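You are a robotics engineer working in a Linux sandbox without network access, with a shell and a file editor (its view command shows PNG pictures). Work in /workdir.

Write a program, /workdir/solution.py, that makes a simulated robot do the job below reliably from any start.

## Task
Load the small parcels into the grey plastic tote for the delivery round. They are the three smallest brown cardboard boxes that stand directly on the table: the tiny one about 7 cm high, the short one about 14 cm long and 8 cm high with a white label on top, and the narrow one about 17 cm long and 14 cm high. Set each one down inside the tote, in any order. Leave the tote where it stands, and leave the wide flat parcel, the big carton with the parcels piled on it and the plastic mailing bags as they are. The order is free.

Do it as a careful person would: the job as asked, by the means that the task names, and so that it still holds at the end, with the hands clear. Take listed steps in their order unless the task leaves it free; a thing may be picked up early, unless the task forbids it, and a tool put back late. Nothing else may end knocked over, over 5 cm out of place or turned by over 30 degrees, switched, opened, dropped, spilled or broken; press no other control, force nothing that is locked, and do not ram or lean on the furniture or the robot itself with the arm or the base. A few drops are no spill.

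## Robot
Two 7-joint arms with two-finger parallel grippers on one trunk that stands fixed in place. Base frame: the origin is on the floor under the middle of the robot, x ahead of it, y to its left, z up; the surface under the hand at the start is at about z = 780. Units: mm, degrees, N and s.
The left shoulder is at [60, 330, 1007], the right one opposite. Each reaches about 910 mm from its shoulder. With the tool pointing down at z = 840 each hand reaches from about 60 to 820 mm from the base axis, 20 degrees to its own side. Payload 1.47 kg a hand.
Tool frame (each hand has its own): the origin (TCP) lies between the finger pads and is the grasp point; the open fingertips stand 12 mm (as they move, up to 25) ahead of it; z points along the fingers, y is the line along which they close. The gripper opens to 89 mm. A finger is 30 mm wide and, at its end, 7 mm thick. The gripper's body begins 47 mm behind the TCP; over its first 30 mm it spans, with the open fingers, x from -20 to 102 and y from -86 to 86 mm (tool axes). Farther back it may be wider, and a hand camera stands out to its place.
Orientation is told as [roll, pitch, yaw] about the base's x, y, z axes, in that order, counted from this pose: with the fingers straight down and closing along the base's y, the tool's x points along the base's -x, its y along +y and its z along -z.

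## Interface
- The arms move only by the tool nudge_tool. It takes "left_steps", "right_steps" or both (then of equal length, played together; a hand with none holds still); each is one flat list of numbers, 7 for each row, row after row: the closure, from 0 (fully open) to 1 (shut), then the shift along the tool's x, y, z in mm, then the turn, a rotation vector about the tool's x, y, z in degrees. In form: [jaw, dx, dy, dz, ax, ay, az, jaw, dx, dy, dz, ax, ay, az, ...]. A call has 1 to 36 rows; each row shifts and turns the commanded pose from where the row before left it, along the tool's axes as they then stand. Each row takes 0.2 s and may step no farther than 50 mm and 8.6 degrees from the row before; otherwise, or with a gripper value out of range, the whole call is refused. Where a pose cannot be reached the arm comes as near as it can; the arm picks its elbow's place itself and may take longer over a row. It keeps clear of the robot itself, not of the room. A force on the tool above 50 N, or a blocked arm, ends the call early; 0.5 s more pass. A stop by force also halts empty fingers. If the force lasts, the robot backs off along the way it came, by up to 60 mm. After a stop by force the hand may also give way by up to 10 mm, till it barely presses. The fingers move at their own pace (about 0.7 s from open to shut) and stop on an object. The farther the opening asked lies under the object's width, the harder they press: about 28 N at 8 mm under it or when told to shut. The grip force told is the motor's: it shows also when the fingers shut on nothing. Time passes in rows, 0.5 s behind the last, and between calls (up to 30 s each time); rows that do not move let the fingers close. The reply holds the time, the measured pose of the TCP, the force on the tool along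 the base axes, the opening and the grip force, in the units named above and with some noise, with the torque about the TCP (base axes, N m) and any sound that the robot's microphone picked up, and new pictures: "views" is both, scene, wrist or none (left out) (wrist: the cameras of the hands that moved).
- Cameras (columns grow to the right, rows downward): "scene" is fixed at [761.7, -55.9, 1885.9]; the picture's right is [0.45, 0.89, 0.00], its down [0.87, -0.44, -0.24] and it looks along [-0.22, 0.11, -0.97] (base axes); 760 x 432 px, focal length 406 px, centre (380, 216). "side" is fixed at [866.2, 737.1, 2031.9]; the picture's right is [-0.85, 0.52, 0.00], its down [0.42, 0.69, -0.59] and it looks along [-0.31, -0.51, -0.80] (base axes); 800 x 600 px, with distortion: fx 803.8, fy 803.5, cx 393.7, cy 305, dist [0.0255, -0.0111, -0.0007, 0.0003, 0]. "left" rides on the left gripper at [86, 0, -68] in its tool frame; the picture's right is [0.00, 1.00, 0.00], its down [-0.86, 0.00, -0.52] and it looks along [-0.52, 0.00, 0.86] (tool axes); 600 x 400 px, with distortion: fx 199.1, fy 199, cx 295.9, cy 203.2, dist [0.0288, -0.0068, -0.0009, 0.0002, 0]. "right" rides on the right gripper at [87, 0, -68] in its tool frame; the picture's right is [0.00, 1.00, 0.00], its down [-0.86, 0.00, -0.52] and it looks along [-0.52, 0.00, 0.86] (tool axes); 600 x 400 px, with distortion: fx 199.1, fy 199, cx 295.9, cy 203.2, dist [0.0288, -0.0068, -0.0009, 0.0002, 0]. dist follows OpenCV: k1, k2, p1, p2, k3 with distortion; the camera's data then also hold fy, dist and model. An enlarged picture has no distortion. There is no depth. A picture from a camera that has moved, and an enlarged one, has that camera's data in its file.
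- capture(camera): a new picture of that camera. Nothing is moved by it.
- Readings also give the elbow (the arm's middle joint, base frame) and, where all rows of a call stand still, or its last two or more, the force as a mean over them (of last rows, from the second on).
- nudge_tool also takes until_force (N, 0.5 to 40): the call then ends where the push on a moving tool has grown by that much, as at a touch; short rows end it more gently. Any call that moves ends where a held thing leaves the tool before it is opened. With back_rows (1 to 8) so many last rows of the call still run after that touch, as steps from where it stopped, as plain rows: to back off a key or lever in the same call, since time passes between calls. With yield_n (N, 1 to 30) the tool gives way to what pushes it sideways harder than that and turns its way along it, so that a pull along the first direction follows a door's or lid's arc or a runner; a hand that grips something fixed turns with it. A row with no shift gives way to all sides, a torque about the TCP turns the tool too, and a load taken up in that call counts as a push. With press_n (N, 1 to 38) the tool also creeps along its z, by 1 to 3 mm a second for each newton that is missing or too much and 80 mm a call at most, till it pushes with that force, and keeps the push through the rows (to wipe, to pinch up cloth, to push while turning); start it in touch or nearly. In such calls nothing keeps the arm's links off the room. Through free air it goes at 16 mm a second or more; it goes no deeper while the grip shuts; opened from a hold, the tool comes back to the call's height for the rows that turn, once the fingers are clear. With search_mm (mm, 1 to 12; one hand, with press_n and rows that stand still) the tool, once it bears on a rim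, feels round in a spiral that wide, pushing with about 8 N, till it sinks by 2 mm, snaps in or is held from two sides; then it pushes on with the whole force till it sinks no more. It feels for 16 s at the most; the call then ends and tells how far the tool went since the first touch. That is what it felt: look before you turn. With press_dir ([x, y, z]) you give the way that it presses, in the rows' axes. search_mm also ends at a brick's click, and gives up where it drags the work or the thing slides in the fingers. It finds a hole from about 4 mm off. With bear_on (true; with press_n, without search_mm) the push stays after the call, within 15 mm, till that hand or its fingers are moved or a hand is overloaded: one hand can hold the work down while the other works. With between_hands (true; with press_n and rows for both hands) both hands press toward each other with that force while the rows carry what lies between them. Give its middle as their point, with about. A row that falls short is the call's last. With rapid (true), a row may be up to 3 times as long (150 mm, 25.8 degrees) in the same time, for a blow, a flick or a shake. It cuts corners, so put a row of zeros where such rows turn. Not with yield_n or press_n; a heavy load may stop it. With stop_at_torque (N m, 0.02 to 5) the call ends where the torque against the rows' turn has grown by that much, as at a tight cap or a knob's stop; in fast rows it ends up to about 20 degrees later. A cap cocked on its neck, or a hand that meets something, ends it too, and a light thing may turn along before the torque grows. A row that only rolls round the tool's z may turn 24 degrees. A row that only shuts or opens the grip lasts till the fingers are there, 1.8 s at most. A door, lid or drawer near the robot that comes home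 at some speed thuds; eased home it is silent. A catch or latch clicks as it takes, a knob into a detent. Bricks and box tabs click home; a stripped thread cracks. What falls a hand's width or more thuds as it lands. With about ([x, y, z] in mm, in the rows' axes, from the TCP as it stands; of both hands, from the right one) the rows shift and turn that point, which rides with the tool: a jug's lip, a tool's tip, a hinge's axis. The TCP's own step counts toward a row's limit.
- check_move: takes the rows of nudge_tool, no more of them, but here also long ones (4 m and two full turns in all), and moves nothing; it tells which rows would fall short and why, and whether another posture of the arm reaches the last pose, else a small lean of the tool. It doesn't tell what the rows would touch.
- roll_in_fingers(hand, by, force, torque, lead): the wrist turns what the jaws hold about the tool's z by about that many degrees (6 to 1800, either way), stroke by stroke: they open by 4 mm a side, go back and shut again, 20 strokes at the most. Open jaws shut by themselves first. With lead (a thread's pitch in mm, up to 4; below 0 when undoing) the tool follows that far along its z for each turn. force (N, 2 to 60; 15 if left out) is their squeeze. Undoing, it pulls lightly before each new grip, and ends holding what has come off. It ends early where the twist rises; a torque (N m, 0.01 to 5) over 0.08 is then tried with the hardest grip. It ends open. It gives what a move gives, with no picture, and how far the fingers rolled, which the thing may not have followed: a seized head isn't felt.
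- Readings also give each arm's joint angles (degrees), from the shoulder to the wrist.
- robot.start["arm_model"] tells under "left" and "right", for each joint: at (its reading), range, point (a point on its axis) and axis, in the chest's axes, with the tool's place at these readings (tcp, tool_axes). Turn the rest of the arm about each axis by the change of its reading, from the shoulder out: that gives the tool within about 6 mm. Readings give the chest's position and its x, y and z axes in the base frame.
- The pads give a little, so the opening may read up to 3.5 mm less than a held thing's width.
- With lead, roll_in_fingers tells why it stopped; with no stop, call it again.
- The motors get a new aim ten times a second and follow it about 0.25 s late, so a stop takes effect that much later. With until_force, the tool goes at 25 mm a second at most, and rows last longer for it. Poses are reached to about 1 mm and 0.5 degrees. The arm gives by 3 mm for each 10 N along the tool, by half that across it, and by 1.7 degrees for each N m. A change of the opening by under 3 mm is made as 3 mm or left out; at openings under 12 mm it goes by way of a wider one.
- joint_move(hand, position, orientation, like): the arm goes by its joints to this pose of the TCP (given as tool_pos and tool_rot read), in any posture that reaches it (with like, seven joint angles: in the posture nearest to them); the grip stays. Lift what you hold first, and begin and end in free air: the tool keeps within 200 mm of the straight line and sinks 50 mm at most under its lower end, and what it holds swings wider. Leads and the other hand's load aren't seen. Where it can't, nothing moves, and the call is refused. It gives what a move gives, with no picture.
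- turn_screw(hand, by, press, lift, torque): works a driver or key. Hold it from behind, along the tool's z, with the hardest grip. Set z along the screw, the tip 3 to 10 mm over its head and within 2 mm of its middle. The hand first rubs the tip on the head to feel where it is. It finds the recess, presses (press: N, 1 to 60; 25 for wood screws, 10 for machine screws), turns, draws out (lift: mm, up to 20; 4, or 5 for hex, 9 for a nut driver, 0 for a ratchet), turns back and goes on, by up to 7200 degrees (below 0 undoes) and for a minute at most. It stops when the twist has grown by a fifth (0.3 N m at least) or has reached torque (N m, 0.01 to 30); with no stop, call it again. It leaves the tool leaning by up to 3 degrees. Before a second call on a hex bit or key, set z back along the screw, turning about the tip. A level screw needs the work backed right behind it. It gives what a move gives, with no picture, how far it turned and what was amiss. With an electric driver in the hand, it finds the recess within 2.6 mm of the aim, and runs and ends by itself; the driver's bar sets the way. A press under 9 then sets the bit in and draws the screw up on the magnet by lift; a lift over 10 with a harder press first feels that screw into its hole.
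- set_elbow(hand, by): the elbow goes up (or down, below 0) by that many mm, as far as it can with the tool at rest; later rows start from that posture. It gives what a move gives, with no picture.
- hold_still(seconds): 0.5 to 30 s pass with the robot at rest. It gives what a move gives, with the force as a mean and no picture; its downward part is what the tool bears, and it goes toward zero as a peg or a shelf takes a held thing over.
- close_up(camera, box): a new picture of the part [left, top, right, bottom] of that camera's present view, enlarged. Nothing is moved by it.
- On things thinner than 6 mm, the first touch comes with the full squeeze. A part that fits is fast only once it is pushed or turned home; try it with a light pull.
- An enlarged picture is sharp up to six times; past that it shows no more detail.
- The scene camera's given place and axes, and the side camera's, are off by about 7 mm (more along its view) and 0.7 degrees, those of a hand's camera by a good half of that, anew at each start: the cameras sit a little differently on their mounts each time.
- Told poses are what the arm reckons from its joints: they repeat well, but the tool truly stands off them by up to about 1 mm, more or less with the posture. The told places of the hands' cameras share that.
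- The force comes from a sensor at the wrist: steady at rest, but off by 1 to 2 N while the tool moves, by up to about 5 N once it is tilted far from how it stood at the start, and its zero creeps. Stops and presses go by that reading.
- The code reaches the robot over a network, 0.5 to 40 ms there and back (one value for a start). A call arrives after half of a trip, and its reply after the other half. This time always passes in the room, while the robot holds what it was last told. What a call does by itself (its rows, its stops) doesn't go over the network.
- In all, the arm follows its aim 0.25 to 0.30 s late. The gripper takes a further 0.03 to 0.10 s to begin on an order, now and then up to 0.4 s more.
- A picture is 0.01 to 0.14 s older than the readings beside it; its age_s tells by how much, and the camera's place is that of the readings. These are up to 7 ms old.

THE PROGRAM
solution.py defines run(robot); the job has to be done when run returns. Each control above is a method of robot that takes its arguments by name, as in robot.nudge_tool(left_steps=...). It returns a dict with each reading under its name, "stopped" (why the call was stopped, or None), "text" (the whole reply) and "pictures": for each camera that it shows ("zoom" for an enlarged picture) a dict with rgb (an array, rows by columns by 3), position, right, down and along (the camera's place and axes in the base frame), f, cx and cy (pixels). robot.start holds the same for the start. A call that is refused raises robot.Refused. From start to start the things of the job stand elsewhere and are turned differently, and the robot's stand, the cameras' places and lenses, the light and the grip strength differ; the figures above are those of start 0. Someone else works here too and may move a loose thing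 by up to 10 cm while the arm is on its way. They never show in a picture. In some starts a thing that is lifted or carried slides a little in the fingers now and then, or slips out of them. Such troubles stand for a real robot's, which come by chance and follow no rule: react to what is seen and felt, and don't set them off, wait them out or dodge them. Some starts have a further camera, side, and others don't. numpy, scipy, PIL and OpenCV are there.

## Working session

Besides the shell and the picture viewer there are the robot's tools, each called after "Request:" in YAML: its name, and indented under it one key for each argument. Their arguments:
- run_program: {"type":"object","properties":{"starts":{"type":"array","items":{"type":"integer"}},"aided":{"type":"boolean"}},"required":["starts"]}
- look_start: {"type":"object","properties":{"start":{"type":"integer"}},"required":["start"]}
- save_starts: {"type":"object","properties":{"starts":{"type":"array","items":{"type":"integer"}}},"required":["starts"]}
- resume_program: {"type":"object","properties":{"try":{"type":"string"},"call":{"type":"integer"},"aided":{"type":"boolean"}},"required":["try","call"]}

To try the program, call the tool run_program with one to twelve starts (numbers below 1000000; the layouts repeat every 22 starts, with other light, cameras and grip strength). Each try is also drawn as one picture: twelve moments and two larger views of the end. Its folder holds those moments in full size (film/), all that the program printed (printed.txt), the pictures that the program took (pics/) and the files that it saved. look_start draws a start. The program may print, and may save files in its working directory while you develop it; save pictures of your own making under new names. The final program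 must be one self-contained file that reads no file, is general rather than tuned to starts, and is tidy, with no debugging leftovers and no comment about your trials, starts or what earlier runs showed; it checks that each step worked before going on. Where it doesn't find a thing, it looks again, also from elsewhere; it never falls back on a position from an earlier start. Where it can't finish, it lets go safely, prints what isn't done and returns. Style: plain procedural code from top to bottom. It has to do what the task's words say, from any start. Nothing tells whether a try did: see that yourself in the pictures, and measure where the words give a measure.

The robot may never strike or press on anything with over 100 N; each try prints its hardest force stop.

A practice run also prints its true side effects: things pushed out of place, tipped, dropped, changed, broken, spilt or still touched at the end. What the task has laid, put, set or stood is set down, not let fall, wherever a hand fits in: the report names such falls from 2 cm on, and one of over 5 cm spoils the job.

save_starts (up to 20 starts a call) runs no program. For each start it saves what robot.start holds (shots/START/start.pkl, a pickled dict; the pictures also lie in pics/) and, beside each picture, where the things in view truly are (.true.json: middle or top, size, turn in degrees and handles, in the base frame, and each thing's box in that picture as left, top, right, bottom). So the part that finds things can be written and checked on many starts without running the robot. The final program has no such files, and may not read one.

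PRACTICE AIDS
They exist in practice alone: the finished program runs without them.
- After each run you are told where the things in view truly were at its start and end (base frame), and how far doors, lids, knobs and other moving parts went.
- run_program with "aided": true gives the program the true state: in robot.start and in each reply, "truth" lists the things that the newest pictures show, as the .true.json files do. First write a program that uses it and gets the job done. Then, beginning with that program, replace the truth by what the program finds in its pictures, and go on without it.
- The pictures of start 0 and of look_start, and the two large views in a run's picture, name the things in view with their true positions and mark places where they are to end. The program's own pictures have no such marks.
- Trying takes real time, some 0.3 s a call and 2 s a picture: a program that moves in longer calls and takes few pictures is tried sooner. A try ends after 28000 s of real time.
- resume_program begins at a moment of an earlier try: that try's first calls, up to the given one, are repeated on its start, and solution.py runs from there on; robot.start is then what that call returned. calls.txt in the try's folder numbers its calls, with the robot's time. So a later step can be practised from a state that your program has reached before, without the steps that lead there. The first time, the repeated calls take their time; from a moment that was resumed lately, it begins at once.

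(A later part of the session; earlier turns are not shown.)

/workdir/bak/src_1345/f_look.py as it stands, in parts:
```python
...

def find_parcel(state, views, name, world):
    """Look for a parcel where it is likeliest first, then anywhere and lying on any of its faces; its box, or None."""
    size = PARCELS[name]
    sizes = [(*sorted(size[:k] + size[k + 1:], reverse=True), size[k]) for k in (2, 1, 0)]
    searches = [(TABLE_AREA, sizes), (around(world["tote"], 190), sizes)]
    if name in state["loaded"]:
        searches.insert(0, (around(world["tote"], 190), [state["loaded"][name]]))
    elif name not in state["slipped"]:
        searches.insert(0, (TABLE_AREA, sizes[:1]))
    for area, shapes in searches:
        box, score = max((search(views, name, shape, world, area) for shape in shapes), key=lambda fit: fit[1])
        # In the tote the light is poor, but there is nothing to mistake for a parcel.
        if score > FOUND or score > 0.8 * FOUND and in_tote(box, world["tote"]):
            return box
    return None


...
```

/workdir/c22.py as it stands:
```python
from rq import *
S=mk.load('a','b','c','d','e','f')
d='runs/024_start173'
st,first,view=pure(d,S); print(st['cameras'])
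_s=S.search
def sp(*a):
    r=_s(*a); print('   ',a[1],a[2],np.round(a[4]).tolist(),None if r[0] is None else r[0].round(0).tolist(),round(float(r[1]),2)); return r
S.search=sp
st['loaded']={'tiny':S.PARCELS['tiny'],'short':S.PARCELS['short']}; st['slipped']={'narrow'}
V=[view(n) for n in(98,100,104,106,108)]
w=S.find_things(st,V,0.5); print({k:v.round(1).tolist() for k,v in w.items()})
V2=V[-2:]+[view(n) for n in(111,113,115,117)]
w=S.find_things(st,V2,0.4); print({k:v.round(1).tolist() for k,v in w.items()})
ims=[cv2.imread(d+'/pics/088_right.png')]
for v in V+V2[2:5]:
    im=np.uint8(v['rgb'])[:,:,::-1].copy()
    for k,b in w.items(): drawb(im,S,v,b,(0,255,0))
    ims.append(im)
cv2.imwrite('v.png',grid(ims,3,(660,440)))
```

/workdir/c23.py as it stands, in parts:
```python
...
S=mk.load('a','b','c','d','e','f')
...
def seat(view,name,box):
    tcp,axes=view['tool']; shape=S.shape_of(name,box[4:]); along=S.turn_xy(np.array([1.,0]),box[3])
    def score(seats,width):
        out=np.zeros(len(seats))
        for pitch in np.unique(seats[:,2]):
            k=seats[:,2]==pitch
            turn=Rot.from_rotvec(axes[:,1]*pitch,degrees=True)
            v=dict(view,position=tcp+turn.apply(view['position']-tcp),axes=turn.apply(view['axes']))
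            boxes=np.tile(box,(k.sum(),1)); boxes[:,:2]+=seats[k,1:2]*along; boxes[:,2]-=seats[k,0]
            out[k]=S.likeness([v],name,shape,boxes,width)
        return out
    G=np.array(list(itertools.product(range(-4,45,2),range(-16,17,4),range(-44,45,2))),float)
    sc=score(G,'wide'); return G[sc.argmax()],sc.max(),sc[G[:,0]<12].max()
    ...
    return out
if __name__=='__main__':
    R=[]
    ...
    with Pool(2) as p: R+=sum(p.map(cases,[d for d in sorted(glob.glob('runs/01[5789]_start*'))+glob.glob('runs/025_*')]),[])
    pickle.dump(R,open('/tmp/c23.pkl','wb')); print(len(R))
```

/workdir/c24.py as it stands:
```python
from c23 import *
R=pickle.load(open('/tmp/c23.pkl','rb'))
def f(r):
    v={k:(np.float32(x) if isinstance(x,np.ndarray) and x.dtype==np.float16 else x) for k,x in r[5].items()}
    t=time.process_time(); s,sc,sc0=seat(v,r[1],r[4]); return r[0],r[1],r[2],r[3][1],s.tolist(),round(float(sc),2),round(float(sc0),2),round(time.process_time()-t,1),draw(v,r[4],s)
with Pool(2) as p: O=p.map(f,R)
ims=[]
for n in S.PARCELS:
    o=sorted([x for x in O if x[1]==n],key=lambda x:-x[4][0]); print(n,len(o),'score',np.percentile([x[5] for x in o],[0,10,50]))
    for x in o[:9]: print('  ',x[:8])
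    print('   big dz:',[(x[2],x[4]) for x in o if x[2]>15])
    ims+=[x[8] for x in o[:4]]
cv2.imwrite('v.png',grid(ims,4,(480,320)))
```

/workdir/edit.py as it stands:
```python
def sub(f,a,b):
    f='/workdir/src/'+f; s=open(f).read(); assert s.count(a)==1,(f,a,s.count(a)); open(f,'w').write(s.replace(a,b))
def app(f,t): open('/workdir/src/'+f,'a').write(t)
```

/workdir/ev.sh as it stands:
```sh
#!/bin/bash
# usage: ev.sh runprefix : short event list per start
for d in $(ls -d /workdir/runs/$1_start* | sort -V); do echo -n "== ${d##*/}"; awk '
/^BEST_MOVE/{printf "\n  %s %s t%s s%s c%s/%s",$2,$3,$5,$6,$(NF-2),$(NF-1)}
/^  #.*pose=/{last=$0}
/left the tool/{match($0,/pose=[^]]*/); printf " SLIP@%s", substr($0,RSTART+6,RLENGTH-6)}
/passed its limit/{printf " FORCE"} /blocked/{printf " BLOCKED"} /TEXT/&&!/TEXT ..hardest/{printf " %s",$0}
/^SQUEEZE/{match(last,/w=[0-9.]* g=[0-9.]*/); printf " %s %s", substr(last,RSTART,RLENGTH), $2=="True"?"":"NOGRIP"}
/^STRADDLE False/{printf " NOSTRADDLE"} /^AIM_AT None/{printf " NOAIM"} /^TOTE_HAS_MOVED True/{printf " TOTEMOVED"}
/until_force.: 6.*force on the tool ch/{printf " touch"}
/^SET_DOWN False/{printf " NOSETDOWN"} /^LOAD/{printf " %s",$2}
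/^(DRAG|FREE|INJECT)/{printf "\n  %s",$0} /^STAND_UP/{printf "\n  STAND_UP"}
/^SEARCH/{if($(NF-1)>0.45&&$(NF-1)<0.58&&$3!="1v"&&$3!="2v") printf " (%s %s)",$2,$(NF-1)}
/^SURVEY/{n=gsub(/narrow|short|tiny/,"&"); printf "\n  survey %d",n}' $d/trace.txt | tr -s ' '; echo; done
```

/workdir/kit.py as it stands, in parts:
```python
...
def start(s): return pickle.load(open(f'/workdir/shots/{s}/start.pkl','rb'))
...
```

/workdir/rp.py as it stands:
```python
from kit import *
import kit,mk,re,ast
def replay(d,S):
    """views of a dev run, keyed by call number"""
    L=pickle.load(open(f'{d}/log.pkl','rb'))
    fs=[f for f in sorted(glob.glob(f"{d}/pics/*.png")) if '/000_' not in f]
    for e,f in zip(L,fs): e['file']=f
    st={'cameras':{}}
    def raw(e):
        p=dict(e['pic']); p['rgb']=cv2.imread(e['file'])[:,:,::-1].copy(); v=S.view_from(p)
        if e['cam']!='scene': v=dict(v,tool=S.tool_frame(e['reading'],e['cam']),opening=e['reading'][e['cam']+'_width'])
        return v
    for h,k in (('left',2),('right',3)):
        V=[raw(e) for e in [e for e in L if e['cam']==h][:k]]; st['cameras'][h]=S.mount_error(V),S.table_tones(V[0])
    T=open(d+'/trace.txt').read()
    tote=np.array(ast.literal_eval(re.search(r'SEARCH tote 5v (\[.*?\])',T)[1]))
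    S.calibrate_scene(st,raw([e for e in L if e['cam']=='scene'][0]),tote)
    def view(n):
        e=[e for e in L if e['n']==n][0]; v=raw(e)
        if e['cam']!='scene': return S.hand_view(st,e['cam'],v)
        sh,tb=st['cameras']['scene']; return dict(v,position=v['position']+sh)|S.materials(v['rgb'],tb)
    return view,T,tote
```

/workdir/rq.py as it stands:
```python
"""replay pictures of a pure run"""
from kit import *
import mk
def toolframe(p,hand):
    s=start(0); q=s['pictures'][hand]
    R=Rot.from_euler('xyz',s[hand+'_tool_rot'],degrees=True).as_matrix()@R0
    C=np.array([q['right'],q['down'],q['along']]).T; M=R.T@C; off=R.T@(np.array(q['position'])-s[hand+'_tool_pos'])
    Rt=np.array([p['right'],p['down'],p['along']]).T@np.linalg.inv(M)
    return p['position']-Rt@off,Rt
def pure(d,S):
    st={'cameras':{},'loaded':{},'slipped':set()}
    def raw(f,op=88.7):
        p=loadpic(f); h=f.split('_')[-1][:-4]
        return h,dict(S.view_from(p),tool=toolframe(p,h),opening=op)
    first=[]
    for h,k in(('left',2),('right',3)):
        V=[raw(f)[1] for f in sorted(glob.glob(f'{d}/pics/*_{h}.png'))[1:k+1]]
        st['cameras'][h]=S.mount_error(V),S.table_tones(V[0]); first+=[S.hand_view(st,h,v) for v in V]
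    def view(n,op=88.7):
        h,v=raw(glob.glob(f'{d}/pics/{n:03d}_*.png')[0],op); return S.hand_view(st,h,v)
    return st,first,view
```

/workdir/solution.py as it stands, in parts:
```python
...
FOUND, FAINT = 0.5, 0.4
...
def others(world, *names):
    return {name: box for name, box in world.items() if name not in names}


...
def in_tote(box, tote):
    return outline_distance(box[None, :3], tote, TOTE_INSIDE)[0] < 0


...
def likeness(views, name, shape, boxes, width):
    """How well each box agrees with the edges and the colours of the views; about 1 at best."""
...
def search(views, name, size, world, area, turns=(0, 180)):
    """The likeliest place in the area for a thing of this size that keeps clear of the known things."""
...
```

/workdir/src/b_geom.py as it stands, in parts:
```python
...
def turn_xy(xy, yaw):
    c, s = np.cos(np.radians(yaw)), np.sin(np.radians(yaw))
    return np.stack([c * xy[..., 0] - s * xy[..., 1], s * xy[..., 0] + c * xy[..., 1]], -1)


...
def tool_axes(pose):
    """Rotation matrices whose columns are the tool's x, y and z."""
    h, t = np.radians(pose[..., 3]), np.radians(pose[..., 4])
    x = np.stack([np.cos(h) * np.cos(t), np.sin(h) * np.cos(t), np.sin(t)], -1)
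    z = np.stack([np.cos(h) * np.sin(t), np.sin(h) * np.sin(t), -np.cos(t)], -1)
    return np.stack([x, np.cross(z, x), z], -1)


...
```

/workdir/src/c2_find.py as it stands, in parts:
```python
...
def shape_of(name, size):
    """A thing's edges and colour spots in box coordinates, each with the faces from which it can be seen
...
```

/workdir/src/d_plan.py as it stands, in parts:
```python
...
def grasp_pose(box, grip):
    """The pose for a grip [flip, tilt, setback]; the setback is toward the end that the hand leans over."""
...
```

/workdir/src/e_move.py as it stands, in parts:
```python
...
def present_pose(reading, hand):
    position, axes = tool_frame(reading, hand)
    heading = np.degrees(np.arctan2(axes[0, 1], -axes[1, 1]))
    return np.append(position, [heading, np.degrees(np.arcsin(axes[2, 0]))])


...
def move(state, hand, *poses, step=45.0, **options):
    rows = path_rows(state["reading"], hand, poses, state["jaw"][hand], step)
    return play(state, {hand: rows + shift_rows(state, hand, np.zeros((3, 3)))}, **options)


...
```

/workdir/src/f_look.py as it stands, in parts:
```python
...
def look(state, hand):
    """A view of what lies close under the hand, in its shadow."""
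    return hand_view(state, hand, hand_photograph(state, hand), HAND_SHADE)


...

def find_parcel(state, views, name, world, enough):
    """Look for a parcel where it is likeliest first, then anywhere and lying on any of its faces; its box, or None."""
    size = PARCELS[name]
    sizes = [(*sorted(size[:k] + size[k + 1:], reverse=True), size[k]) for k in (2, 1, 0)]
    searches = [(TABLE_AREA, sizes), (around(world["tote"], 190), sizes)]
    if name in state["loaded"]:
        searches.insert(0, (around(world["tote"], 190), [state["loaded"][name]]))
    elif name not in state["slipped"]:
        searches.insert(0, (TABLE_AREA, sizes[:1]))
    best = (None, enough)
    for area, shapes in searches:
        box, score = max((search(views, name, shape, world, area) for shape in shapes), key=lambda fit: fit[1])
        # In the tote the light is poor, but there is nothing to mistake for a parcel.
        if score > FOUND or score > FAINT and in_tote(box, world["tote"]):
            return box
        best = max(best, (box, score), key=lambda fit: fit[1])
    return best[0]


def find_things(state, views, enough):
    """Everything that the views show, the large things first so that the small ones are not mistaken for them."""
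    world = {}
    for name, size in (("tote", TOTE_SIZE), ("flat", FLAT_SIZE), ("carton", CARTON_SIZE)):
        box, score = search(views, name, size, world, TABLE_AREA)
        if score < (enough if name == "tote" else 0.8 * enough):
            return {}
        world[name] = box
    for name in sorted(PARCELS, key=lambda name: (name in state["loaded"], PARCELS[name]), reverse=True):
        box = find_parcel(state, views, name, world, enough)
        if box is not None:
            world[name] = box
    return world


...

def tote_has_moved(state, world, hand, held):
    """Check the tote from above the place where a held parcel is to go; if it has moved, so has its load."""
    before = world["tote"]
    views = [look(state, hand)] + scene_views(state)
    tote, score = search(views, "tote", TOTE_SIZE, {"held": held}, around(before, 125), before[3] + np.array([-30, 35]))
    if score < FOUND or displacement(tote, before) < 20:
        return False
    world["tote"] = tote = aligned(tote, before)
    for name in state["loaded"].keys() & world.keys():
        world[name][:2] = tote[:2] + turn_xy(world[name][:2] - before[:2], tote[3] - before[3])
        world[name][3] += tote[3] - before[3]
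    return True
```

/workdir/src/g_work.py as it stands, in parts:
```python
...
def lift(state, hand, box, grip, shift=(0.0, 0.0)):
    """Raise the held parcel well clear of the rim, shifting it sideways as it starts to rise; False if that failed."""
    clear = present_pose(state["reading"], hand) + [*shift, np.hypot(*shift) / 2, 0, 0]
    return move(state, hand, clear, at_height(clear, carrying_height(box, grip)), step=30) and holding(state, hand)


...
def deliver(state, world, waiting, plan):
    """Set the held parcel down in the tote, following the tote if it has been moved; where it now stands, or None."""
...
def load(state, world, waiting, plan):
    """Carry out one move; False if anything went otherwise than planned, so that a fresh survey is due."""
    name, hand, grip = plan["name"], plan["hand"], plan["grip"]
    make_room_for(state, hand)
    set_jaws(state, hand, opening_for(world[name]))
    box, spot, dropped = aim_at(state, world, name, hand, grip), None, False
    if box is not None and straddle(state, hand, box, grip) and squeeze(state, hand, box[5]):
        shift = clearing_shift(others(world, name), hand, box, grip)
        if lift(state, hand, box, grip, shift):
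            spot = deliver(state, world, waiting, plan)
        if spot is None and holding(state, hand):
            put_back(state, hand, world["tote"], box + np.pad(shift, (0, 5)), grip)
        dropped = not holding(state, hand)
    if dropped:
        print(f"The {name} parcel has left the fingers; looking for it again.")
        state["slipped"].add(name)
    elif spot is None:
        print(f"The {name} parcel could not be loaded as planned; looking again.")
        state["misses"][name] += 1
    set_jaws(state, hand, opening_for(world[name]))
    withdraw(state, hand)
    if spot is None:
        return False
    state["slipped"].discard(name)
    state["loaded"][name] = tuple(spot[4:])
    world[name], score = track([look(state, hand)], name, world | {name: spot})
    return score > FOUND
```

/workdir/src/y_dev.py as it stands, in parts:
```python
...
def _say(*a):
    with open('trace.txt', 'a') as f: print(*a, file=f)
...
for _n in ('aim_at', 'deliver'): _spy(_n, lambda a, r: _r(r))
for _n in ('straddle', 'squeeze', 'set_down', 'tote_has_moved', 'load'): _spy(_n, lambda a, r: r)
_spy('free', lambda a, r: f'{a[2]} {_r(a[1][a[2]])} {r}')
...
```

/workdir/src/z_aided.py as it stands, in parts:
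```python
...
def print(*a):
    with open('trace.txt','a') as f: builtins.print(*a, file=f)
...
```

```bash
cd /workdir
cat > /tmp/e1.py <<'EOF'
from edit import *
sub('f_look.py','''def find_parcel(state, views, name, world, enough):
    """Look for a parcel where it is likeliest first, then anywhere and lying on any of its faces; its box, or None."""
''','''def find_parcel(state, views, name, world):
    """Look for a parcel where it is likeliest first, then anywhere and on any of its faces; its box and likeness."""
''')
sub('f_look.py','''    best = (None, enough)
    for area, shapes in searches:
        box, score = max((search(views, name, shape, world, area) for shape in shapes), key=lambda fit: fit[1])
        # In the tote the light is poor, but there is nothing to mistake for a parcel.
        if score > FOUND or score > FAINT and in_tote(box, world["tote"]):
            return box
        best = max(best, (box, score), key=lambda fit: fit[1])
    return best[0]
''','''    best = (None, 0.0)
    for area, shapes in searches:
        fit = max((search(views, name, shape, world, area) for shape in shapes), key=lambda fit: fit[1])
        if is_sighting(world, *fit, FOUND):
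            return fit
        best = max(best, fit, key=lambda fit: fit[1])
    return best
''')
sub('f_look.py','''def find_parcel(state''','''def is_sighting(world, box, score, enough):
    """In the tote the light is poor, but there is nothing to mistake for a parcel: less likeness will do there."""
    return score > enough or score > FAINT and in_tote(box, world["tote"])


def find_parcel(state''')
sub('f_look.py','''    """Everything that the views show, the large things first so that the small ones are not mistaken for them."""
    world = {}
''','''    """Everything that the views show: the large things and the sure sightings first, so that no part of them is
    taken for something else."""
    world, scores = {}, {}
''')
sub('f_look.py','''        box = find_parcel(state, views, name, world, enough)
        if box is not None:
            world[name] = box
''','''        box, scores[name] = find_parcel(state, views, name, world)
        if scores[name] > FOUND:
            world[name] = box
    for name in sorted(others(scores, *world), key=scores.get, reverse=True):
        box, score = find_parcel(state, views, name, world)
        if is_sighting(world, box, score, enough):
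            world[name] = box
''')
EOF
PYTHONPATH=. python /tmp/e1.py && time python c22.py | cut -c1-260
```

```text
{'left': (array([ 3.35, -1.75, -0.95]), array([4.8516364 , 0.05277408, 0.09684765], dtype=float32)), 'right': (array([ 1.1 , -0.75,  2.25]), array([4.784591  , 0.063206  , 0.08587913], dtype=float32))}
    tote (400.0, 300.0, 180.0) [[200.0, 1150.0], [-650.0, 450.0]] [381.0, -259.0, 780.0, 109.0, 400.0, 300.0, 180.0] 0.73
    flat (206.0, 146.0, 62.0) [[200.0, 1150.0], [-650.0, 450.0]] [778.0, -382.0, 780.0, -8.0, 206.0, 146.0, 62.0] 0.73
    carton (329.0, 240.0, 233.0) [[200.0, 1150.0], [-650.0, 450.0]] [1052.0, -119.0, 780.0, 65.0, 329.0, 240.0, 233.0] 0.56
    short (142.0, 83.0, 85.0) [[191.0, 571.0], [-449.0, -69.0]] [364.0, -357.0, 784.0, 21.0, 142.0, 83.0, 85.0] 0.71
    tiny (100.0, 68.0, 66.0) [[191.0, 571.0], [-449.0, -69.0]] [365.0, -213.0, 784.0, 30.0, 100.0, 68.0, 66.0] 0.42
    narrow (168.0, 80.0, 139.0) [[200.0, 1150.0], [-650.0, 450.0]] [337.0, -234.0, 784.0, 30.0, 168.0, 80.0, 139.0] 0.6
    narrow (168.0, 139.0, 80.0) [[200.0, 1150.0], [-650.0, 450.0]] [332.0, -175.0, 784.0, 114.0, 168.0, 139.0, 80.0] 0.41
    narrow (139.0, 80.0, 168.0) [[200.0, 1150.0], [-650.0, 450.0]] [356.0, -226.0, 784.0, 36.0, 139.0, 80.0, 168.0] 0.47
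    tiny (100.0, 68.0, 66.0) [[191.0, 571.0], [-449.0, -69.0]] [261.0, -159.0, 784.0, 103.0, 100.0, 68.0, 66.0] 0.47
{'tote': [381.1, -259.1, 780.0, 109.1, 400.0, 300.0, 180.0], 'flat': [778.4, -381.9, 780.0, -8.2, 206.0, 146.0, 62.0], 'carton': [1052.4, -119.2, 780.0, 64.5, 329.0, 240.0, 233.0], 'short': [364.1, -356.7, 784.0, 20.9, 142.0, 83.0, 85.0], 'narrow': [337.4, -23
    tote (400.0, 300.0, 180.0) [[200.0, 1150.0], [-650.0, 450.0]] [380.0, -259.0, 780.0, 109.0, 400.0, 300.0, 180.0] 0.81
    flat (206.0, 146.0, 62.0) [[200.0, 1150.0], [-650.0, 450.0]] [779.0, -381.0, 780.0, 172.0, 206.0, 146.0, 62.0] 0.84
    carton (329.0, 240.0, 233.0) [[200.0, 1150.0], [-650.0, 450.0]] [1052.0, -118.0, 780.0, 63.0, 329.0, 240.0, 233.0] 0.56
    short (142.0, 83.0, 85.0) [[190.0, 570.0], [-449.0, -69.0]] [368.0, -353.0, 784.0, 21.0, 142.0, 83.0, 85.0] 0.86
    tiny (100.0, 68.0, 66.0) [[190.0, 570.0], [-449.0, -69.0]] [372.0, -220.0, 784.0, 31.0, 100.0, 68.0, 66.0] 0.41
    narrow (168.0, 80.0, 139.0) [[200.0, 1150.0], [-650.0, 450.0]] [341.0, -232.0, 784.0, 31.0, 168.0, 80.0, 139.0] 0.64
    narrow (168.0, 139.0, 80.0) [[200.0, 1150.0], [-650.0, 450.0]] [342.0, -173.0, 784.0, 110.0, 168.0, 139.0, 80.0] 0.44
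    narrow (139.0, 80.0, 168.0) [[200.0, 1150.0], [-650.0, 450.0]] [354.0, -227.0, 784.0, 34.0, 139.0, 80.0, 168.0] 0.55
    tiny (100.0, 68.0, 66.0) [[190.0, 570.0], [-449.0, -69.0]] [296.0, -146.0, 784.0, 108.0, 100.0, 68.0, 66.0] 0.53
{'tote': [380.4, -258.8, 780.0, 109.0, 400.0, 300.0, 180.0], 'flat': [778.6, -380.6, 780.0, 172.3, 206.0, 146.0, 62.0], 'carton': [1052.1, -118.1, 780.0, 62.8, 329.0, 240.0, 233.0], 'short': [368.1, -352.5, 784.0, 20.7, 142.0, 83.0, 85.0], 'narrow': [340.9, -2
real	1m4.414s
user	1m7.221s
sys	0m1.708s
```

```bash
cd /workdir && sed -e "s/shape=S.shape_of(name,box\[4:\])/shape=S.shape_of('plain',box[4:])/" c23.py > c26.py && sed -e 's/from c23/from c26/' -e "s/v.png/v2.png/" c24.py > c27.py && time python c27.py | cut -c1-250
```

```text
tiny 53 score [0.74 0.84 0.99]
   ('017_start97', 'tiny', np.float64(1.4), 20.0, [14.0, 8.0, 16.0], 1.04, 0.98, 0.2)
   ('019_start125', 'tiny', np.float64(16.9), 0.0, [12.0, 0.0, 0.0], 1.02, 0.85, 0.3)
   ('015_start79', 'tiny', np.float64(1.5), 0.0, [10.0, 16.0, -28.0], 1.02, 1.02, 0.3)
   ('015_start74', 'tiny', np.float64(11.4), 0.0, [8.0, 0.0, 0.0], 0.84, 0.84, 0.2)
   ('015_start77', 'tiny', np.float64(9.8), 0.0, [8.0, 0.0, 0.0], 0.84, 0.84, 0.2)
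   ('015_start73', 'tiny', np.float64(17.9), 35.0, [6.0, 0.0, 0.0], 1.07, 1.07, 0.2)
   ('017_start100', 'tiny', np.float64(9.1), 15.0, [6.0, 0.0, 0.0], 1.06, 1.06, 0.2)
   ('017_start104', 'tiny', np.float64(26.7), 30.0, [6.0, 0.0, 0.0], 1.05, 1.05, 0.2)
   ('017_start106', 'tiny', np.float64(0.9), 0.0, [6.0, 0.0, -2.0], 0.76, 0.76, 0.3)
   big dz: [(np.float64(16.9), [12.0, 0.0, 0.0]), (np.float64(17.9), [6.0, 0.0, 0.0]), (np.float64(26.7), [6.0, 0.0, 0.0]), (np.float64(16.5), [6.0, 4.0, 2.0]), (np.float64(69.3), [4.0, -12.0, -20.0]), (np.float64(97.9), [2.0, 0.0, -2.0]), (np.float6
short 51 score [0.61 0.64 0.8 ]
   ('017_start103', 'short', np.float64(1.1), 5.0, [28.0, -12.0, 42.0], 0.65, 0.65, 0.3)
   ('017_start104', 'short', np.float64(25.4), 0.0, [26.0, 4.0, -4.0], 0.97, 0.85, 0.3)
   ('018_start114', 'short', np.float64(24.5), 5.0, [22.0, -4.0, -4.0], 0.89, 0.73, 0.2)
   ('018_start111', 'short', np.float64(13.0), 15.0, [16.0, 0.0, -4.0], 0.81, 0.76, 0.2)
   ('025_start173', 'short', np.float64(16.0), 30.0, [16.0, 4.0, -4.0], 1.07, 0.97, 0.2)
   ('019_start125', 'short', np.float64(12.6), 5.0, [14.0, 0.0, 0.0], 1.04, 0.84, 0.3)
   ('015_start78', 'short', np.float64(21.7), 30.0, [12.0, -4.0, -2.0], 0.96, 0.94, 0.3)
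   ('017_start101', 'short', np.float64(9.9), 0.0, [12.0, 0.0, 0.0], 0.92, 0.81, 0.2)
   ('018_start108', 'short', np.float64(24.7), 0.0, [12.0, 0.0, 8.0], 0.84, 0.79, 0.2)
   big dz: [(np.float64(25.4), [26.0, 4.0, -4.0]), (np.float64(24.5), [22.0, -4.0, -4.0]), (np.float64(16.0), [16.0, 4.0, -4.0]), (np.float64(21.7), [12.0, -4.0, -2.0]), (np.float64(24.7), [12.0, 0.0, 8.0])]
narrow 54 score [0.48  0.613 0.74 ]
   ('024_start173', 'narrow', 70, 0, [44.0, 16.0, 16.0], 0.98, 0.62, 0.4)
   ('022_start155', 'narrow', 70, 0, [44.0, -16.0, -14.0], 0.53, 0.5, 0.3)
   ('018_start114', 'narrow', np.float64(7.5), 0.0, [16.0, -4.0, -6.0], 0.75, 0.66, 0.2)
   ('015_start74', 'narrow', np.float64(6.8), 0.0, [14.0, 4.0, 0.0], 0.63, 0.61, 0.3)
   ('018_start111', 'narrow', np.float64(1.3), 0.0, [14.0, 0.0, 18.0], 0.74, 0.65, 0.3)
   ('017_start106', 'narrow', np.float64(0.7), 0.0, [12.0, -8.0, 34.0], 0.61, 0.61, 0.3)
   ('018_start107', 'narrow', np.float64(1.3), 0.0, [12.0, -4.0, 0.0], 0.77, 0.72, 0.4)
   ('019_start135', 'narrow', np.float64(-0.7), 0.0, [12.0, 0.0, -6.0], 0.88, 0.85, 0.2)
   ('015_start81', 'narrow', np.float64(1.0), 20.0, [10.0, 4.0, -8.0], 0.74, 0.74, 0.3)
   big dz: [(70, [44.0, 16.0, 16.0]), (70, [44.0, -16.0, -14.0]), (np.float64(20.0), [6.0, 4.0, 4.0]), (np.float64(18.8), [-2.0, 0.0, 0.0]), (np.float64(15.1), [-2.0, 0.0, 8.0])]
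real	0m26.952s
user	0m45.157s
sys	0m4.630s
```

View /workdir/v2.png

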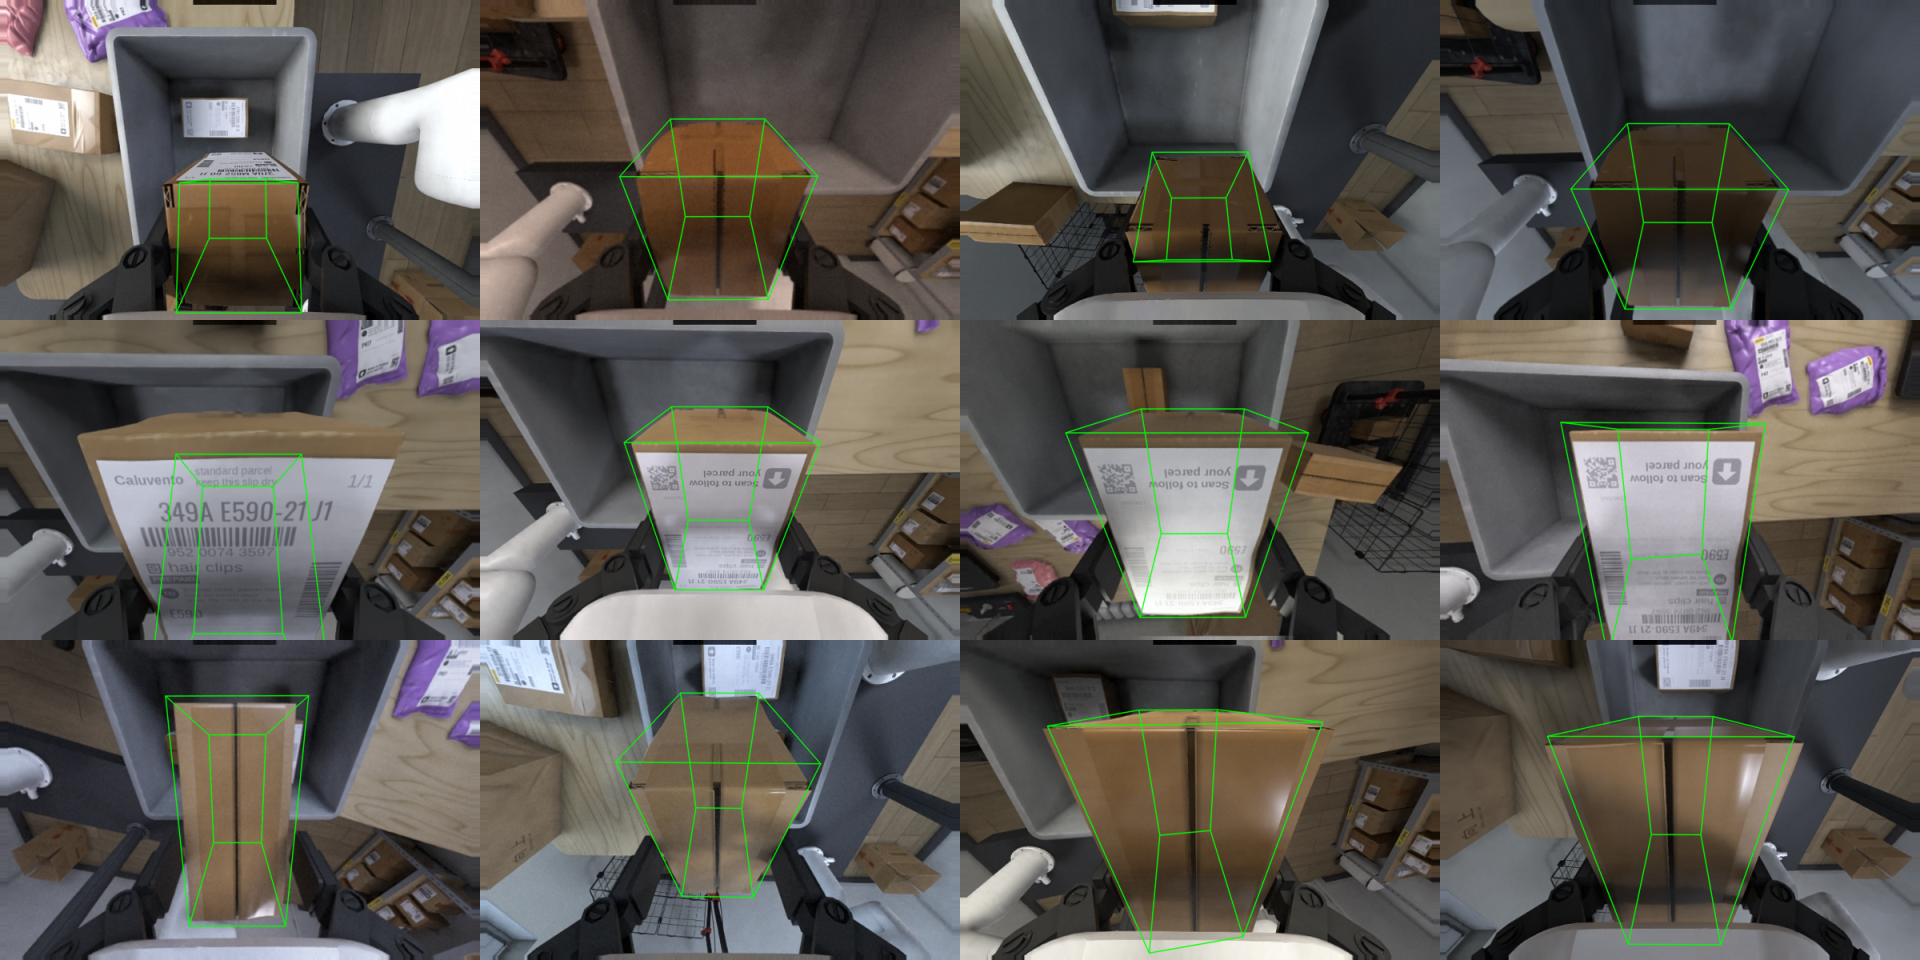

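```bash
cd /workdir && sed -n 74,98p runs/024_start173/calls.txt; cat exp.sh; cat x5.py | head -30; sed -n 104,130p runs/022_start155/calls.txt
```

```text
74 204.3 s nudge_tool
75 207.4 s nudge_tool
76 210.4 s nudge_tool
77 210.4 s capture
78 212.4 s nudge_tool
79 212.5 s capture
80 216.1 s nudge_tool
81 216.1 s capture
82 220.6 s nudge_tool
83 220.6 s capture
84 223.8 s nudge_tool
85 223.9 s capture
86 226.1 s nudge_tool
87 226.1 s capture
88 258.1 s nudge_tool
89 258.1 s capture
90 260.7 s nudge_tool
91 260.8 s capture
92 263.6 s nudge_tool
93 263.6 s capture
94 266.6 s nudge_tool
95 266.6 s capture
96 300.6 s nudge_tool
97 302.2 s joint_move
98 305.1 s nudge_tool
# usage: exp.sh file : dev build whose run() is replaced by the experiment
cd /workdir; cat src/[a-h]*_*.py $1 src/y_dev.py > solution.py; python -c "import solution" && wc -l solution.py
# practice only: a wrong belief stands in for a thing that was moved
_survey0, _once = survey, []
def survey(state):
    world = _survey0(state)
    rng = np.random.default_rng(int(abs(sum(state["robot"].start["right_joint angles"])) * 100))
    if not _once:
        _once.append(1)
        name = rng.choice(["tote", "tote", "tiny", "short", "narrow"])
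        d = turn_xy(np.array([rng.uniform(30, 95), 0]), rng.uniform(0, 360)); a = rng.uniform(-15, 15)
        world[name][:2] += d; world[name][3] += a
        _say("INJECT belief", name, _r(d), round(a))
    return world
104 303.6 s nudge_tool
105 306.3 s nudge_tool
106 307.7 s nudge_tool
107 308.5 s set_elbow
108 317.2 s nudge_tool
109 318.3 s nudge_tool
110 319.7 s nudge_tool
111 321.6 s nudge_tool
112 323.4 s nudge_tool
113 325.9 s nudge_tool
114 325.9 s capture
115 327.9 s nudge_tool
116 327.9 s capture
117 331.6 s nudge_tool
118 331.6 s capture
119 336.1 s nudge_tool
120 336.1 s capture
121 339.3 s nudge_tool
122 339.3 s capture
123 341.5 s nudge_tool
124 341.5 s capture
125 367.5 s nudge_tool
126 371.5 s nudge_tool
127 372.3 s set_elbow
128 374.0 s nudge_tool
129 374.0 s capture
130 379.5 s nudge_tool
```

```bash
cd /workdir && sed -n 58,76p runs/024_start173/calls.txt; sed -n 92,104p runs/022_start155/calls.txt
cat > x6.py <<'EOF'
def run(robot):
    print({k: v for k, v in robot.start.items() if k.startswith("right_") or k in ("t", "stopped")})
    robot.capture(camera="right")
EOF
./exp.sh x6.py
```

```text
58 172.1 s set_elbow
59 173.6 s nudge_tool
60 173.6 s capture
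61 179.2 s nudge_tool
62 179.3 s capture
63 180.9 s nudge_tool
64 185.3 s nudge_tool
65 186.6 s nudge_tool
66 190.2 s nudge_tool
67 194.6 s nudge_tool
68 194.6 s capture
69 194.7 s capture
70 196.1 s set_elbow
71 199.8 s nudge_tool
72 201.8 s nudge_tool
73 202.9 s nudge_tool
74 204.3 s nudge_tool
75 207.4 s nudge_tool
76 210.4 s nudge_tool
92 264.2 s nudge_tool
93 268.6 s nudge_tool
94 270.1 s nudge_tool
95 273.7 s nudge_tool
96 277.0 s nudge_tool
97 277.1 s capture
98 277.2 s capture
99 278.7 s set_elbow
100 287.6 s nudge_tool
101 290.3 s nudge_tool
102 293.9 s nudge_tool
103 294.7 s set_elbow
104 303.6 s nudge_tool
1233 solution.py
```

Request:
resume_program:
  try: "024_start173"
  call: 66

```text
start 173: the program ran to its end; ended at 190 s after 1 calls; force stops 0; side effects: parcel flask is still touched; picture: runs/026_start173/film.png
truly, at the start (base frame, mm): narrow parcel middle [508.0, 121.0, 849.0], turned -161.0 degrees; tote top [378.0, -260.0, 784.0], turned 109.0 degrees; short parcel middle [699.0, -60.0, 822.0], turned -163.0 degrees; tiny parcel middle [822.0, -198.0, 813.0], turned -111.0 degrees; tote box middle [378.0, -260.0, 870.0], turned 109.0 degrees
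truly, at the end (base frame, mm): narrow parcel middle [596.0, 63.0, 1075.0], turned -160.0 degrees; tote top [378.0, -260.0, 784.0], turned 109.0 degrees; short parcel middle [364.0, -354.0, 826.0], turned 110.0 degrees; tiny parcel middle [306.0, -157.0, 817.0], turned -71.0 degrees
{'stopped': None, 't': 190.2, 'right_tool_pos': [584.1, 58.7, 1152.3], 'right_tool_rot': [11.0, 3.5, -69.8], 'right_ft_force': [-0.8, 0.0, -5.0], 'right_mean force': [-0.45, -0.41, -4.48], 'right_ft_torque': [-0.02, -0.07, -0.03], 'right_width': 80.5, 'right_gripper_force': 15.8, 'right_joint angles': [28.9, 40.4, 21.9, 32.5, -15.5, 97.2, -68.9], 'right_elbow': [248.9, -203.0, 1198.9]}
```

Request:
resume_program:
  try: "024_start173"
  call: 69

```text
start 173: the program ran to its end; ended at 195 s after 1 calls; force stops 0; side effects: parcel flask is still touched; picture: runs/027_start173/film.png
truly, at the start (base frame, mm): narrow parcel middle [508.0, 121.0, 849.0], turned -161.0 degrees; tote top [378.0, -260.0, 784.0], turned 109.0 degrees; short parcel middle [699.0, -60.0, 822.0], turned -163.0 degrees; tiny parcel middle [822.0, -198.0, 813.0], turned -111.0 degrees; tote box middle [378.0, -260.0, 870.0], turned 109.0 degrees
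truly, at the end (base frame, mm): narrow parcel middle [337.0, -261.0, 1075.0], turned 109.0 degrees; short parcel middle [364.0, -354.0, 826.0], turned 110.0 degrees; tiny parcel middle [306.0, -157.0, 817.0], turned -71.0 degrees; tote box middle [378.0, -260.0, 870.0], turned 109.0 degrees
{'stopped': None, 't': 194.7, 'right_tool_pos': [341.1, -260.4, 1157.2], 'right_tool_rot': [-0.1, 0.2, -160.6], 'right_ft_force': [0.2, -0.2, -4.6], 'right_ft_torque': [0.04, 0.02, -0.01], 'right_width': 80.1, 'right_gripper_force': 15.8, 'right_joint angles': [0.4, -33.7, 8.3, 115.4, 4.8, 97.8, -11.5], 'right_elbow': [-58.9, -323.0, 1280.0]}
```

Request:
resume_program:
  try: "022_start155"
  call: 95

```text
start 155: the program ran to its end; ended at 274 s after 1 calls; force stops 0; side effects: parcel flask is still touched; picture: runs/028_start155/film.png
truly, at the start (base frame, mm): narrow parcel middle [581.0, 231.0, 849.0], turned -138.0 degrees; tote top [400.0, -200.0, 784.0], turned -90.0 degrees; short parcel middle [730.0, 10.0, 822.0], turned -101.0 degrees; tiny parcel middle [653.0, -120.0, 813.0], turned -169.0 degrees; tote box middle [400.0, -200.0, 870.0], turned -90.0 degrees; right elastic cord middle [426.0, 781.0, 744.0]
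truly, at the end (base frame, mm): narrow parcel middle [635.0, 142.0, 1069.0], turned -138.0 degrees; tote top [400.0, -200.0, 784.0], turned -90.0 degrees; short parcel middle [396.0, -273.0, 826.0], turned -90.0 degrees; tiny parcel middle [342.0, -140.0, 817.0], turned 180.0 degrees
{'stopped': None, 't': 273.7, 'right_tool_pos': [329.6, -600.1, 1199.2], 'right_tool_rot': [-0.1, 0.2, 135.1], 'right_ft_force': [-0.2, -0.1, 0.2], 'right_mean force': [-0.06, -0.18, 0.09], 'right_ft_torque': [0.0, -0.04, 0.0], 'right_width': 88.8, 'right_gripper_force': 0.0, 'right_joint angles': [-1.1, -17.0, -33.8, 92.1, -9.5, 101.7, 9.1], 'right_elbow': [15.0, -358.1, 1299.8]}
```

```bash
cd /workdir && cat > /tmp/e2.py <<'EOF'
from edit import *
sub('f_look.py','''def tote_has_moved(''','''def is_seated(view, name, box, grip):
    """Whether a held parcel still sits well between the pads, judged by the likeliest way that it may have slid
    and turned in them."""
    (position, axes), pose = view["tool"], grasp_pose(box, grip)
    eye, eye_axes = (view["position"] - position) @ axes, view["axes"] @ axes
    slides = itertools.product(turn_xy(np.outer(range(-24, 25, 4), [1, 0]), box[3]), range(-4, 55, 2))
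    boxes = box + np.array([[*along, -down, 0, 0, 0, 0] for along, down in slides])
    views = [dict(view, position=pose[:3] + turned @ eye, axes=eye_axes @ turned.T)
             for turned in tool_axes(pose + np.outer(range(-44, 45, 2), np.eye(5)[4]))]
    outline = shape_of(None, box[4:])
    scores = np.max([likeness([turned], name, outline, boxes, "wide") for turned in views], axis=0)
    return scores[boxes[:, 2] + box[6] > pose[2]].max() > scores.max() - 0.05


def tote_has_moved(''')
sub('g_work.py','''        if lift(state, hand, box, grip, shift):
            spot = deliver(state, world, waiting, plan)
''','''        lifted = lift(state, hand, box, grip, shift)
        # One that hangs by its edge is put back for a new grip, rather than risked over the tote.
        if lifted and (state["misses"][name] or is_seated(look(state, hand), name, box, grip)):
            spot = deliver(state, world, waiting, plan)
''')
EOF
PYTHONPATH=. python /tmp/e2.py && cat > c28.py <<'EOF'
from c23 import *
import inspect
src=open('src/f_look.py').read(); src=src[src.index('def is_seated'):src.index('def tote_has_moved')]
src=src[:src.index('    return scores[')]+"    ok=boxes[:, 2] + box[6] > pose[2]\n    return round(float(scores[ok].max()),2), round(float(scores[~ok].max()),2), int(box[2]-boxes[scores.argmax(),2])\n"
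exec(src,S.__dict__)
if __name__=='__main__':
  R=pickle.load(open('/tmp/c23.pkl','rb'))
  def f(r):
    v={k:(np.float32(x) if isinstance(x,np.ndarray) and x.dtype==np.float16 else x) for k,x in r[5].items()}
    t=time.process_time(); o=S.is_seated(v,r[1],r[4],r[3]); return r[0],r[1],float(r[2]),r[3][1],o,round(time.process_time()-t,1)
  with Pool(2) as p: O=p.map(f,R)
  for x in sorted(O,key=lambda x:x[4][0]-x[4][1])[:16]: print(x)
  print(np.percentile([x[4][0]-x[4][1] for x in O],[10,25,50]))
EOF
time python c28.py; ls runs/026_start173/pics runs/028_start155/pics | tail
```

```text
('022_start155', 'narrow', 70.0, 0, (0.49, 0.89, 42), 0.8)
('024_start173', 'narrow', 70.0, 0, (0.7, 1.05, 46), 0.7)
('017_start97', 'tiny', 69.3, 30.0, (0.73, 0.79, 50), 0.6)
('017_start103', 'short', 1.1, 5.0, (0.65, 0.68, 54), 0.6)
('022_start155', 'narrow', 0.0, 0, (0.52, 0.54, 52), 0.8)
('017_start156', 'short', -0.5, 0.0, (0.72, 0.74, 48), 0.6)
('017_start112', 'short', 1.8, 0.0, (0.62, 0.63, 40), 0.6)
('015_start75', 'short', 9.5, 0.0, (0.64, 0.62, 0), 0.6)
('017_start106', 'short', 0.8, 0.0, (0.71, 0.68, 0), 0.6)
('015_start78', 'narrow', 10.5, 15.0, (0.77, 0.74, 4), 0.5)
('015_start77', 'narrow', 0.8, 0.0, (0.6, 0.56, 20), 0.6)
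('018_start109', 'narrow', -0.3, 0.0, (0.62, 0.58, 0), 0.6)
('018_start117', 'narrow', 5.3, 0.0, (0.64, 0.6, -4), 0.4)
('019_start129', 'short', 8.8, 0.0, (0.68, 0.64, 8), 0.4)
('019_start132', 'short', 1.2, 0.0, (0.61, 0.57, 2), 0.4)
('015_start80', 'short', 14.9, 0.0, (0.75, 0.7, 0), 0.5)
[0.057 0.14  0.24 ]
runs/026_start173/pics:
088_right.json
088_right.png

runs/028_start155/pics:
120_right.json
120_right.png
real	0m47.818s
user	1m23.951s
sys	0m5.994s
```

```bash
cd /workdir && sed -i 's/> scores.max() - 0.05/> scores.max() - 0.15/' src/f_look.py && sed -i "s/for _n in ('straddle', 'squeeze',/for _n in ('is_seated', 'straddle', 'squeeze',/" src/y_dev.py && sed -i 's|/^SET_DOWN False/{printf " NOSETDOWN"}|/^IS_SEATED False/{printf " UNSEATED"} /^SET_DOWN False/{printf " NOSETDOWN"}|' ev.sh && cat > x7.py <<'EOF'
# practice only: each parcel is once taken by its very edge, standing in for a long slide
_straddle0, _shallow = straddle, set()
def straddle(state, hand, box, grip):
    ok = _straddle0(state, hand, box, grip)
    if ok and tuple(box[4:]) not in _shallow:
        _shallow.add(tuple(box[4:]))
        rise = 37 - 0.2 * grip[1]
        move(state, hand, present_pose(state["reading"], hand) + [0, 0, rise, 0, 0], step=15)
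        _say("INJECT shallow", rise)
    return ok
EOF
./exp.sh x7.py
```

```text
1256 solution.py
```

Request:
run_program:
  starts: [173,155,176,121,129,131]

```text
start 173: the program ran to its end; ended at 451 s after 161 calls; force stops 0; side effects: none; picture: runs/029_start173/film.png
truly, at the start (base frame, mm): narrow parcel middle [508.0, 121.0, 849.0], turned -161.0 degrees; tote top [378.0, -260.0, 784.0], turned 109.0 degrees; short parcel middle [699.0, -60.0, 822.0], turned -163.0 degrees; tiny parcel middle [822.0, -198.0, 813.0], turned -111.0 degrees; tote box middle [378.0, -260.0, 870.0], turned 109.0 degrees
truly, at the end (base frame, mm): narrow parcel middle [341.0, -260.0, 853.0], turned 109.0 degrees; tote top [378.0, -260.0, 784.0], turned 109.0 degrees; short parcel middle [364.0, -354.0, 826.0], turned 109.0 degrees; tiny parcel middle [375.0, -134.0, 817.0], turned -71.0 degrees
The short parcel has left the fingers; looking for it again.
The narrow parcel could not be loaded as planned; looking again.
All three parcels are set down in the tote.

start 155: the program ran to its end; ended at 637 s after 222 calls; force stops 0; side effects: none; picture: runs/029_start155/film.png
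truly, at the start (base frame, mm): narrow parcel middle [581.0, 231.0, 849.0], turned -138.0 degrees; tote top [400.0, -200.0, 784.0], turned -90.0 degrees; short parcel middle [730.0, 10.0, 822.0], turned -101.0 degrees; tiny parcel middle [653.0, -120.0, 813.0], turned -169.0 degrees; tote box middle [400.0, -200.0, 870.0], turned -90.0 degrees; right elastic cord middle [426.0, 781.0, 744.0]
truly, at the end (base frame, mm): narrow parcel middle [436.0, -127.0, 853.0], turned -180.0 degrees; tote top [400.0, -200.0, 784.0], turned -90.0 degrees; short parcel middle [411.0, -273.0, 826.0], turned -90.0 degrees; tiny parcel middle [341.0, -139.0, 817.0], turned 180.0 degrees
The tiny parcel has left the fingers; looking for it again.
The short parcel could not be loaded as planned; looking again.
The tiny parcel could not be loaded as planned; looking again.
The narrow parcel has left the fingers; looking for it again.
All three parcels are set down in the tote.

start 176: the program ran to its end; ended at 537 s after 191 calls; force stops 0; side effects: none; picture: runs/029_start176/film.png
truly, at the start (base frame, mm): narrow parcel middle [683.0, 187.0, 849.0], turned 94.0 degrees; tote top [400.0, -250.0, 784.0], turned -90.0 degrees; short parcel middle [658.0, -91.0, 822.0], turned -73.0 degrees; tiny parcel middle [822.0, -148.0, 813.0], turned -111.0 degrees; tote box middle [400.0, -250.0, 870.0], turned -90.0 degrees; right elastic cord middle [426.0, 731.0, 744.0]
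truly, at the end (base frame, mm): narrow parcel middle [423.0, -167.0, 853.0], turned 90.0 degrees; tote top [400.0, -250.0, 784.0], turned -90.0 degrees; short parcel middle [352.0, -335.0, 826.0], turned -91.0 degrees; tiny parcel middle [451.0, -252.0, 817.0], turned 179.0 degrees
The tiny parcel could not be loaded as planned; looking again.
The short parcel could not be loaded as planned; looking again.
The narrow parcel has left the fingers; looking for it again.
All three parcels are set down in the tote.

start 121: the program ran to its end; ended at 524 s after 196 calls; force stops 0; side effects: none; picture: runs/029_start121/film.png
truly, at the start (base frame, mm): narrow parcel middle [504.0, 121.0, 849.0], turned -42.0 degrees; tote top [381.0, -237.0, 784.0], turned 88.0 degrees; short parcel middle [722.0, 9.0, 822.0], turned -68.0 degrees; tiny parcel middle [669.0, -130.0, 813.0], turned 20.0 degrees; tote box middle [381.0, -237.0, 870.0], turned 88.0 degrees
truly, at the end (base frame, mm): narrow parcel middle [422.0, -165.0, 853.0], turned -1.0 degrees; tote top [381.0, -237.0, 784.0], turned 88.0 degrees; short parcel middle [394.0, -309.0, 826.0], turned -92.0 degrees; tiny parcel middle [327.0, -174.0, 817.0], turned -2.0 degrees
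The short parcel could not be loaded as planned; looking again.
The tiny parcel could not be loaded as planned; looking again.
The narrow parcel could not be loaded as planned; looking again.
All three parcels are set down in the tote.

start 129: the program ran to its end; ended at 584 s after 226 calls; force stops 0; side effects: none; picture: runs/029_start129/film.png
truly, at the start (base frame, mm): narrow parcel middle [508.0, 121.0, 849.0], turned -161.0 degrees; tote top [378.0, -260.0, 784.0], turned 109.0 degrees; short parcel middle [699.0, -60.0, 822.0], turned -163.0 degrees; tiny parcel middle [822.0, -198.0, 813.0], turned -111.0 degrees; tote box middle [378.0, -260.0, 870.0], turned 109.0 degrees
truly, at the end (base frame, mm): narrow parcel middle [339.0, -260.0, 853.0], turned 109.0 degrees; tote top [378.0, -260.0, 784.0], turned 109.0 degrees; short parcel middle [360.0, -355.0, 825.0], turned 11.0 degrees; tiny parcel middle [306.0, -157.0, 817.0], turned -71.0 degrees
The short parcel has left the fingers; looking for it again.
The short parcel has left the fingers; looking for it again.
The narrow parcel could not be loaded as planned; looking again.
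The narrow parcel has left the fingers; looking for it again.
All three parcels are set down in the tote.

start 131: the program ran to its end; ended at 541 s after 196 calls; force stops 0; side effects: none; picture: runs/029_start131/film.png
truly, at the start (base frame, mm): narrow parcel middle [501.0, 114.0, 849.0], turned -16.0 degrees; tote top [350.0, -300.0, 784.0], turned -90.0 degrees; short parcel middle [594.0, -88.0, 822.0], turned -2.0 degrees; tiny parcel middle [720.0, -93.0, 813.0], turned -60.0 degrees; tote box middle [350.0, -300.0, 870.0], turned -90.0 degrees; wide flat parcel middle [726.0, -385.0, 811.0], turned -98.0 degrees
truly, at the end (base frame, mm): narrow parcel middle [327.0, -369.0, 853.0], turned -90.0 degrees; tote top [350.0, -300.0, 784.0], turned -90.0 degrees; short parcel middle [389.0, -203.0, 826.0], turned 0.0 degrees; tiny parcel middle [279.0, -263.0, 817.0], turned -180.0 degrees
The tiny parcel could not be loaded as planned; looking again.
The short parcel could not be loaded as planned; looking again.
The narrow parcel could not be loaded as planned; looking again.
All three parcels are set down in the tote.
```

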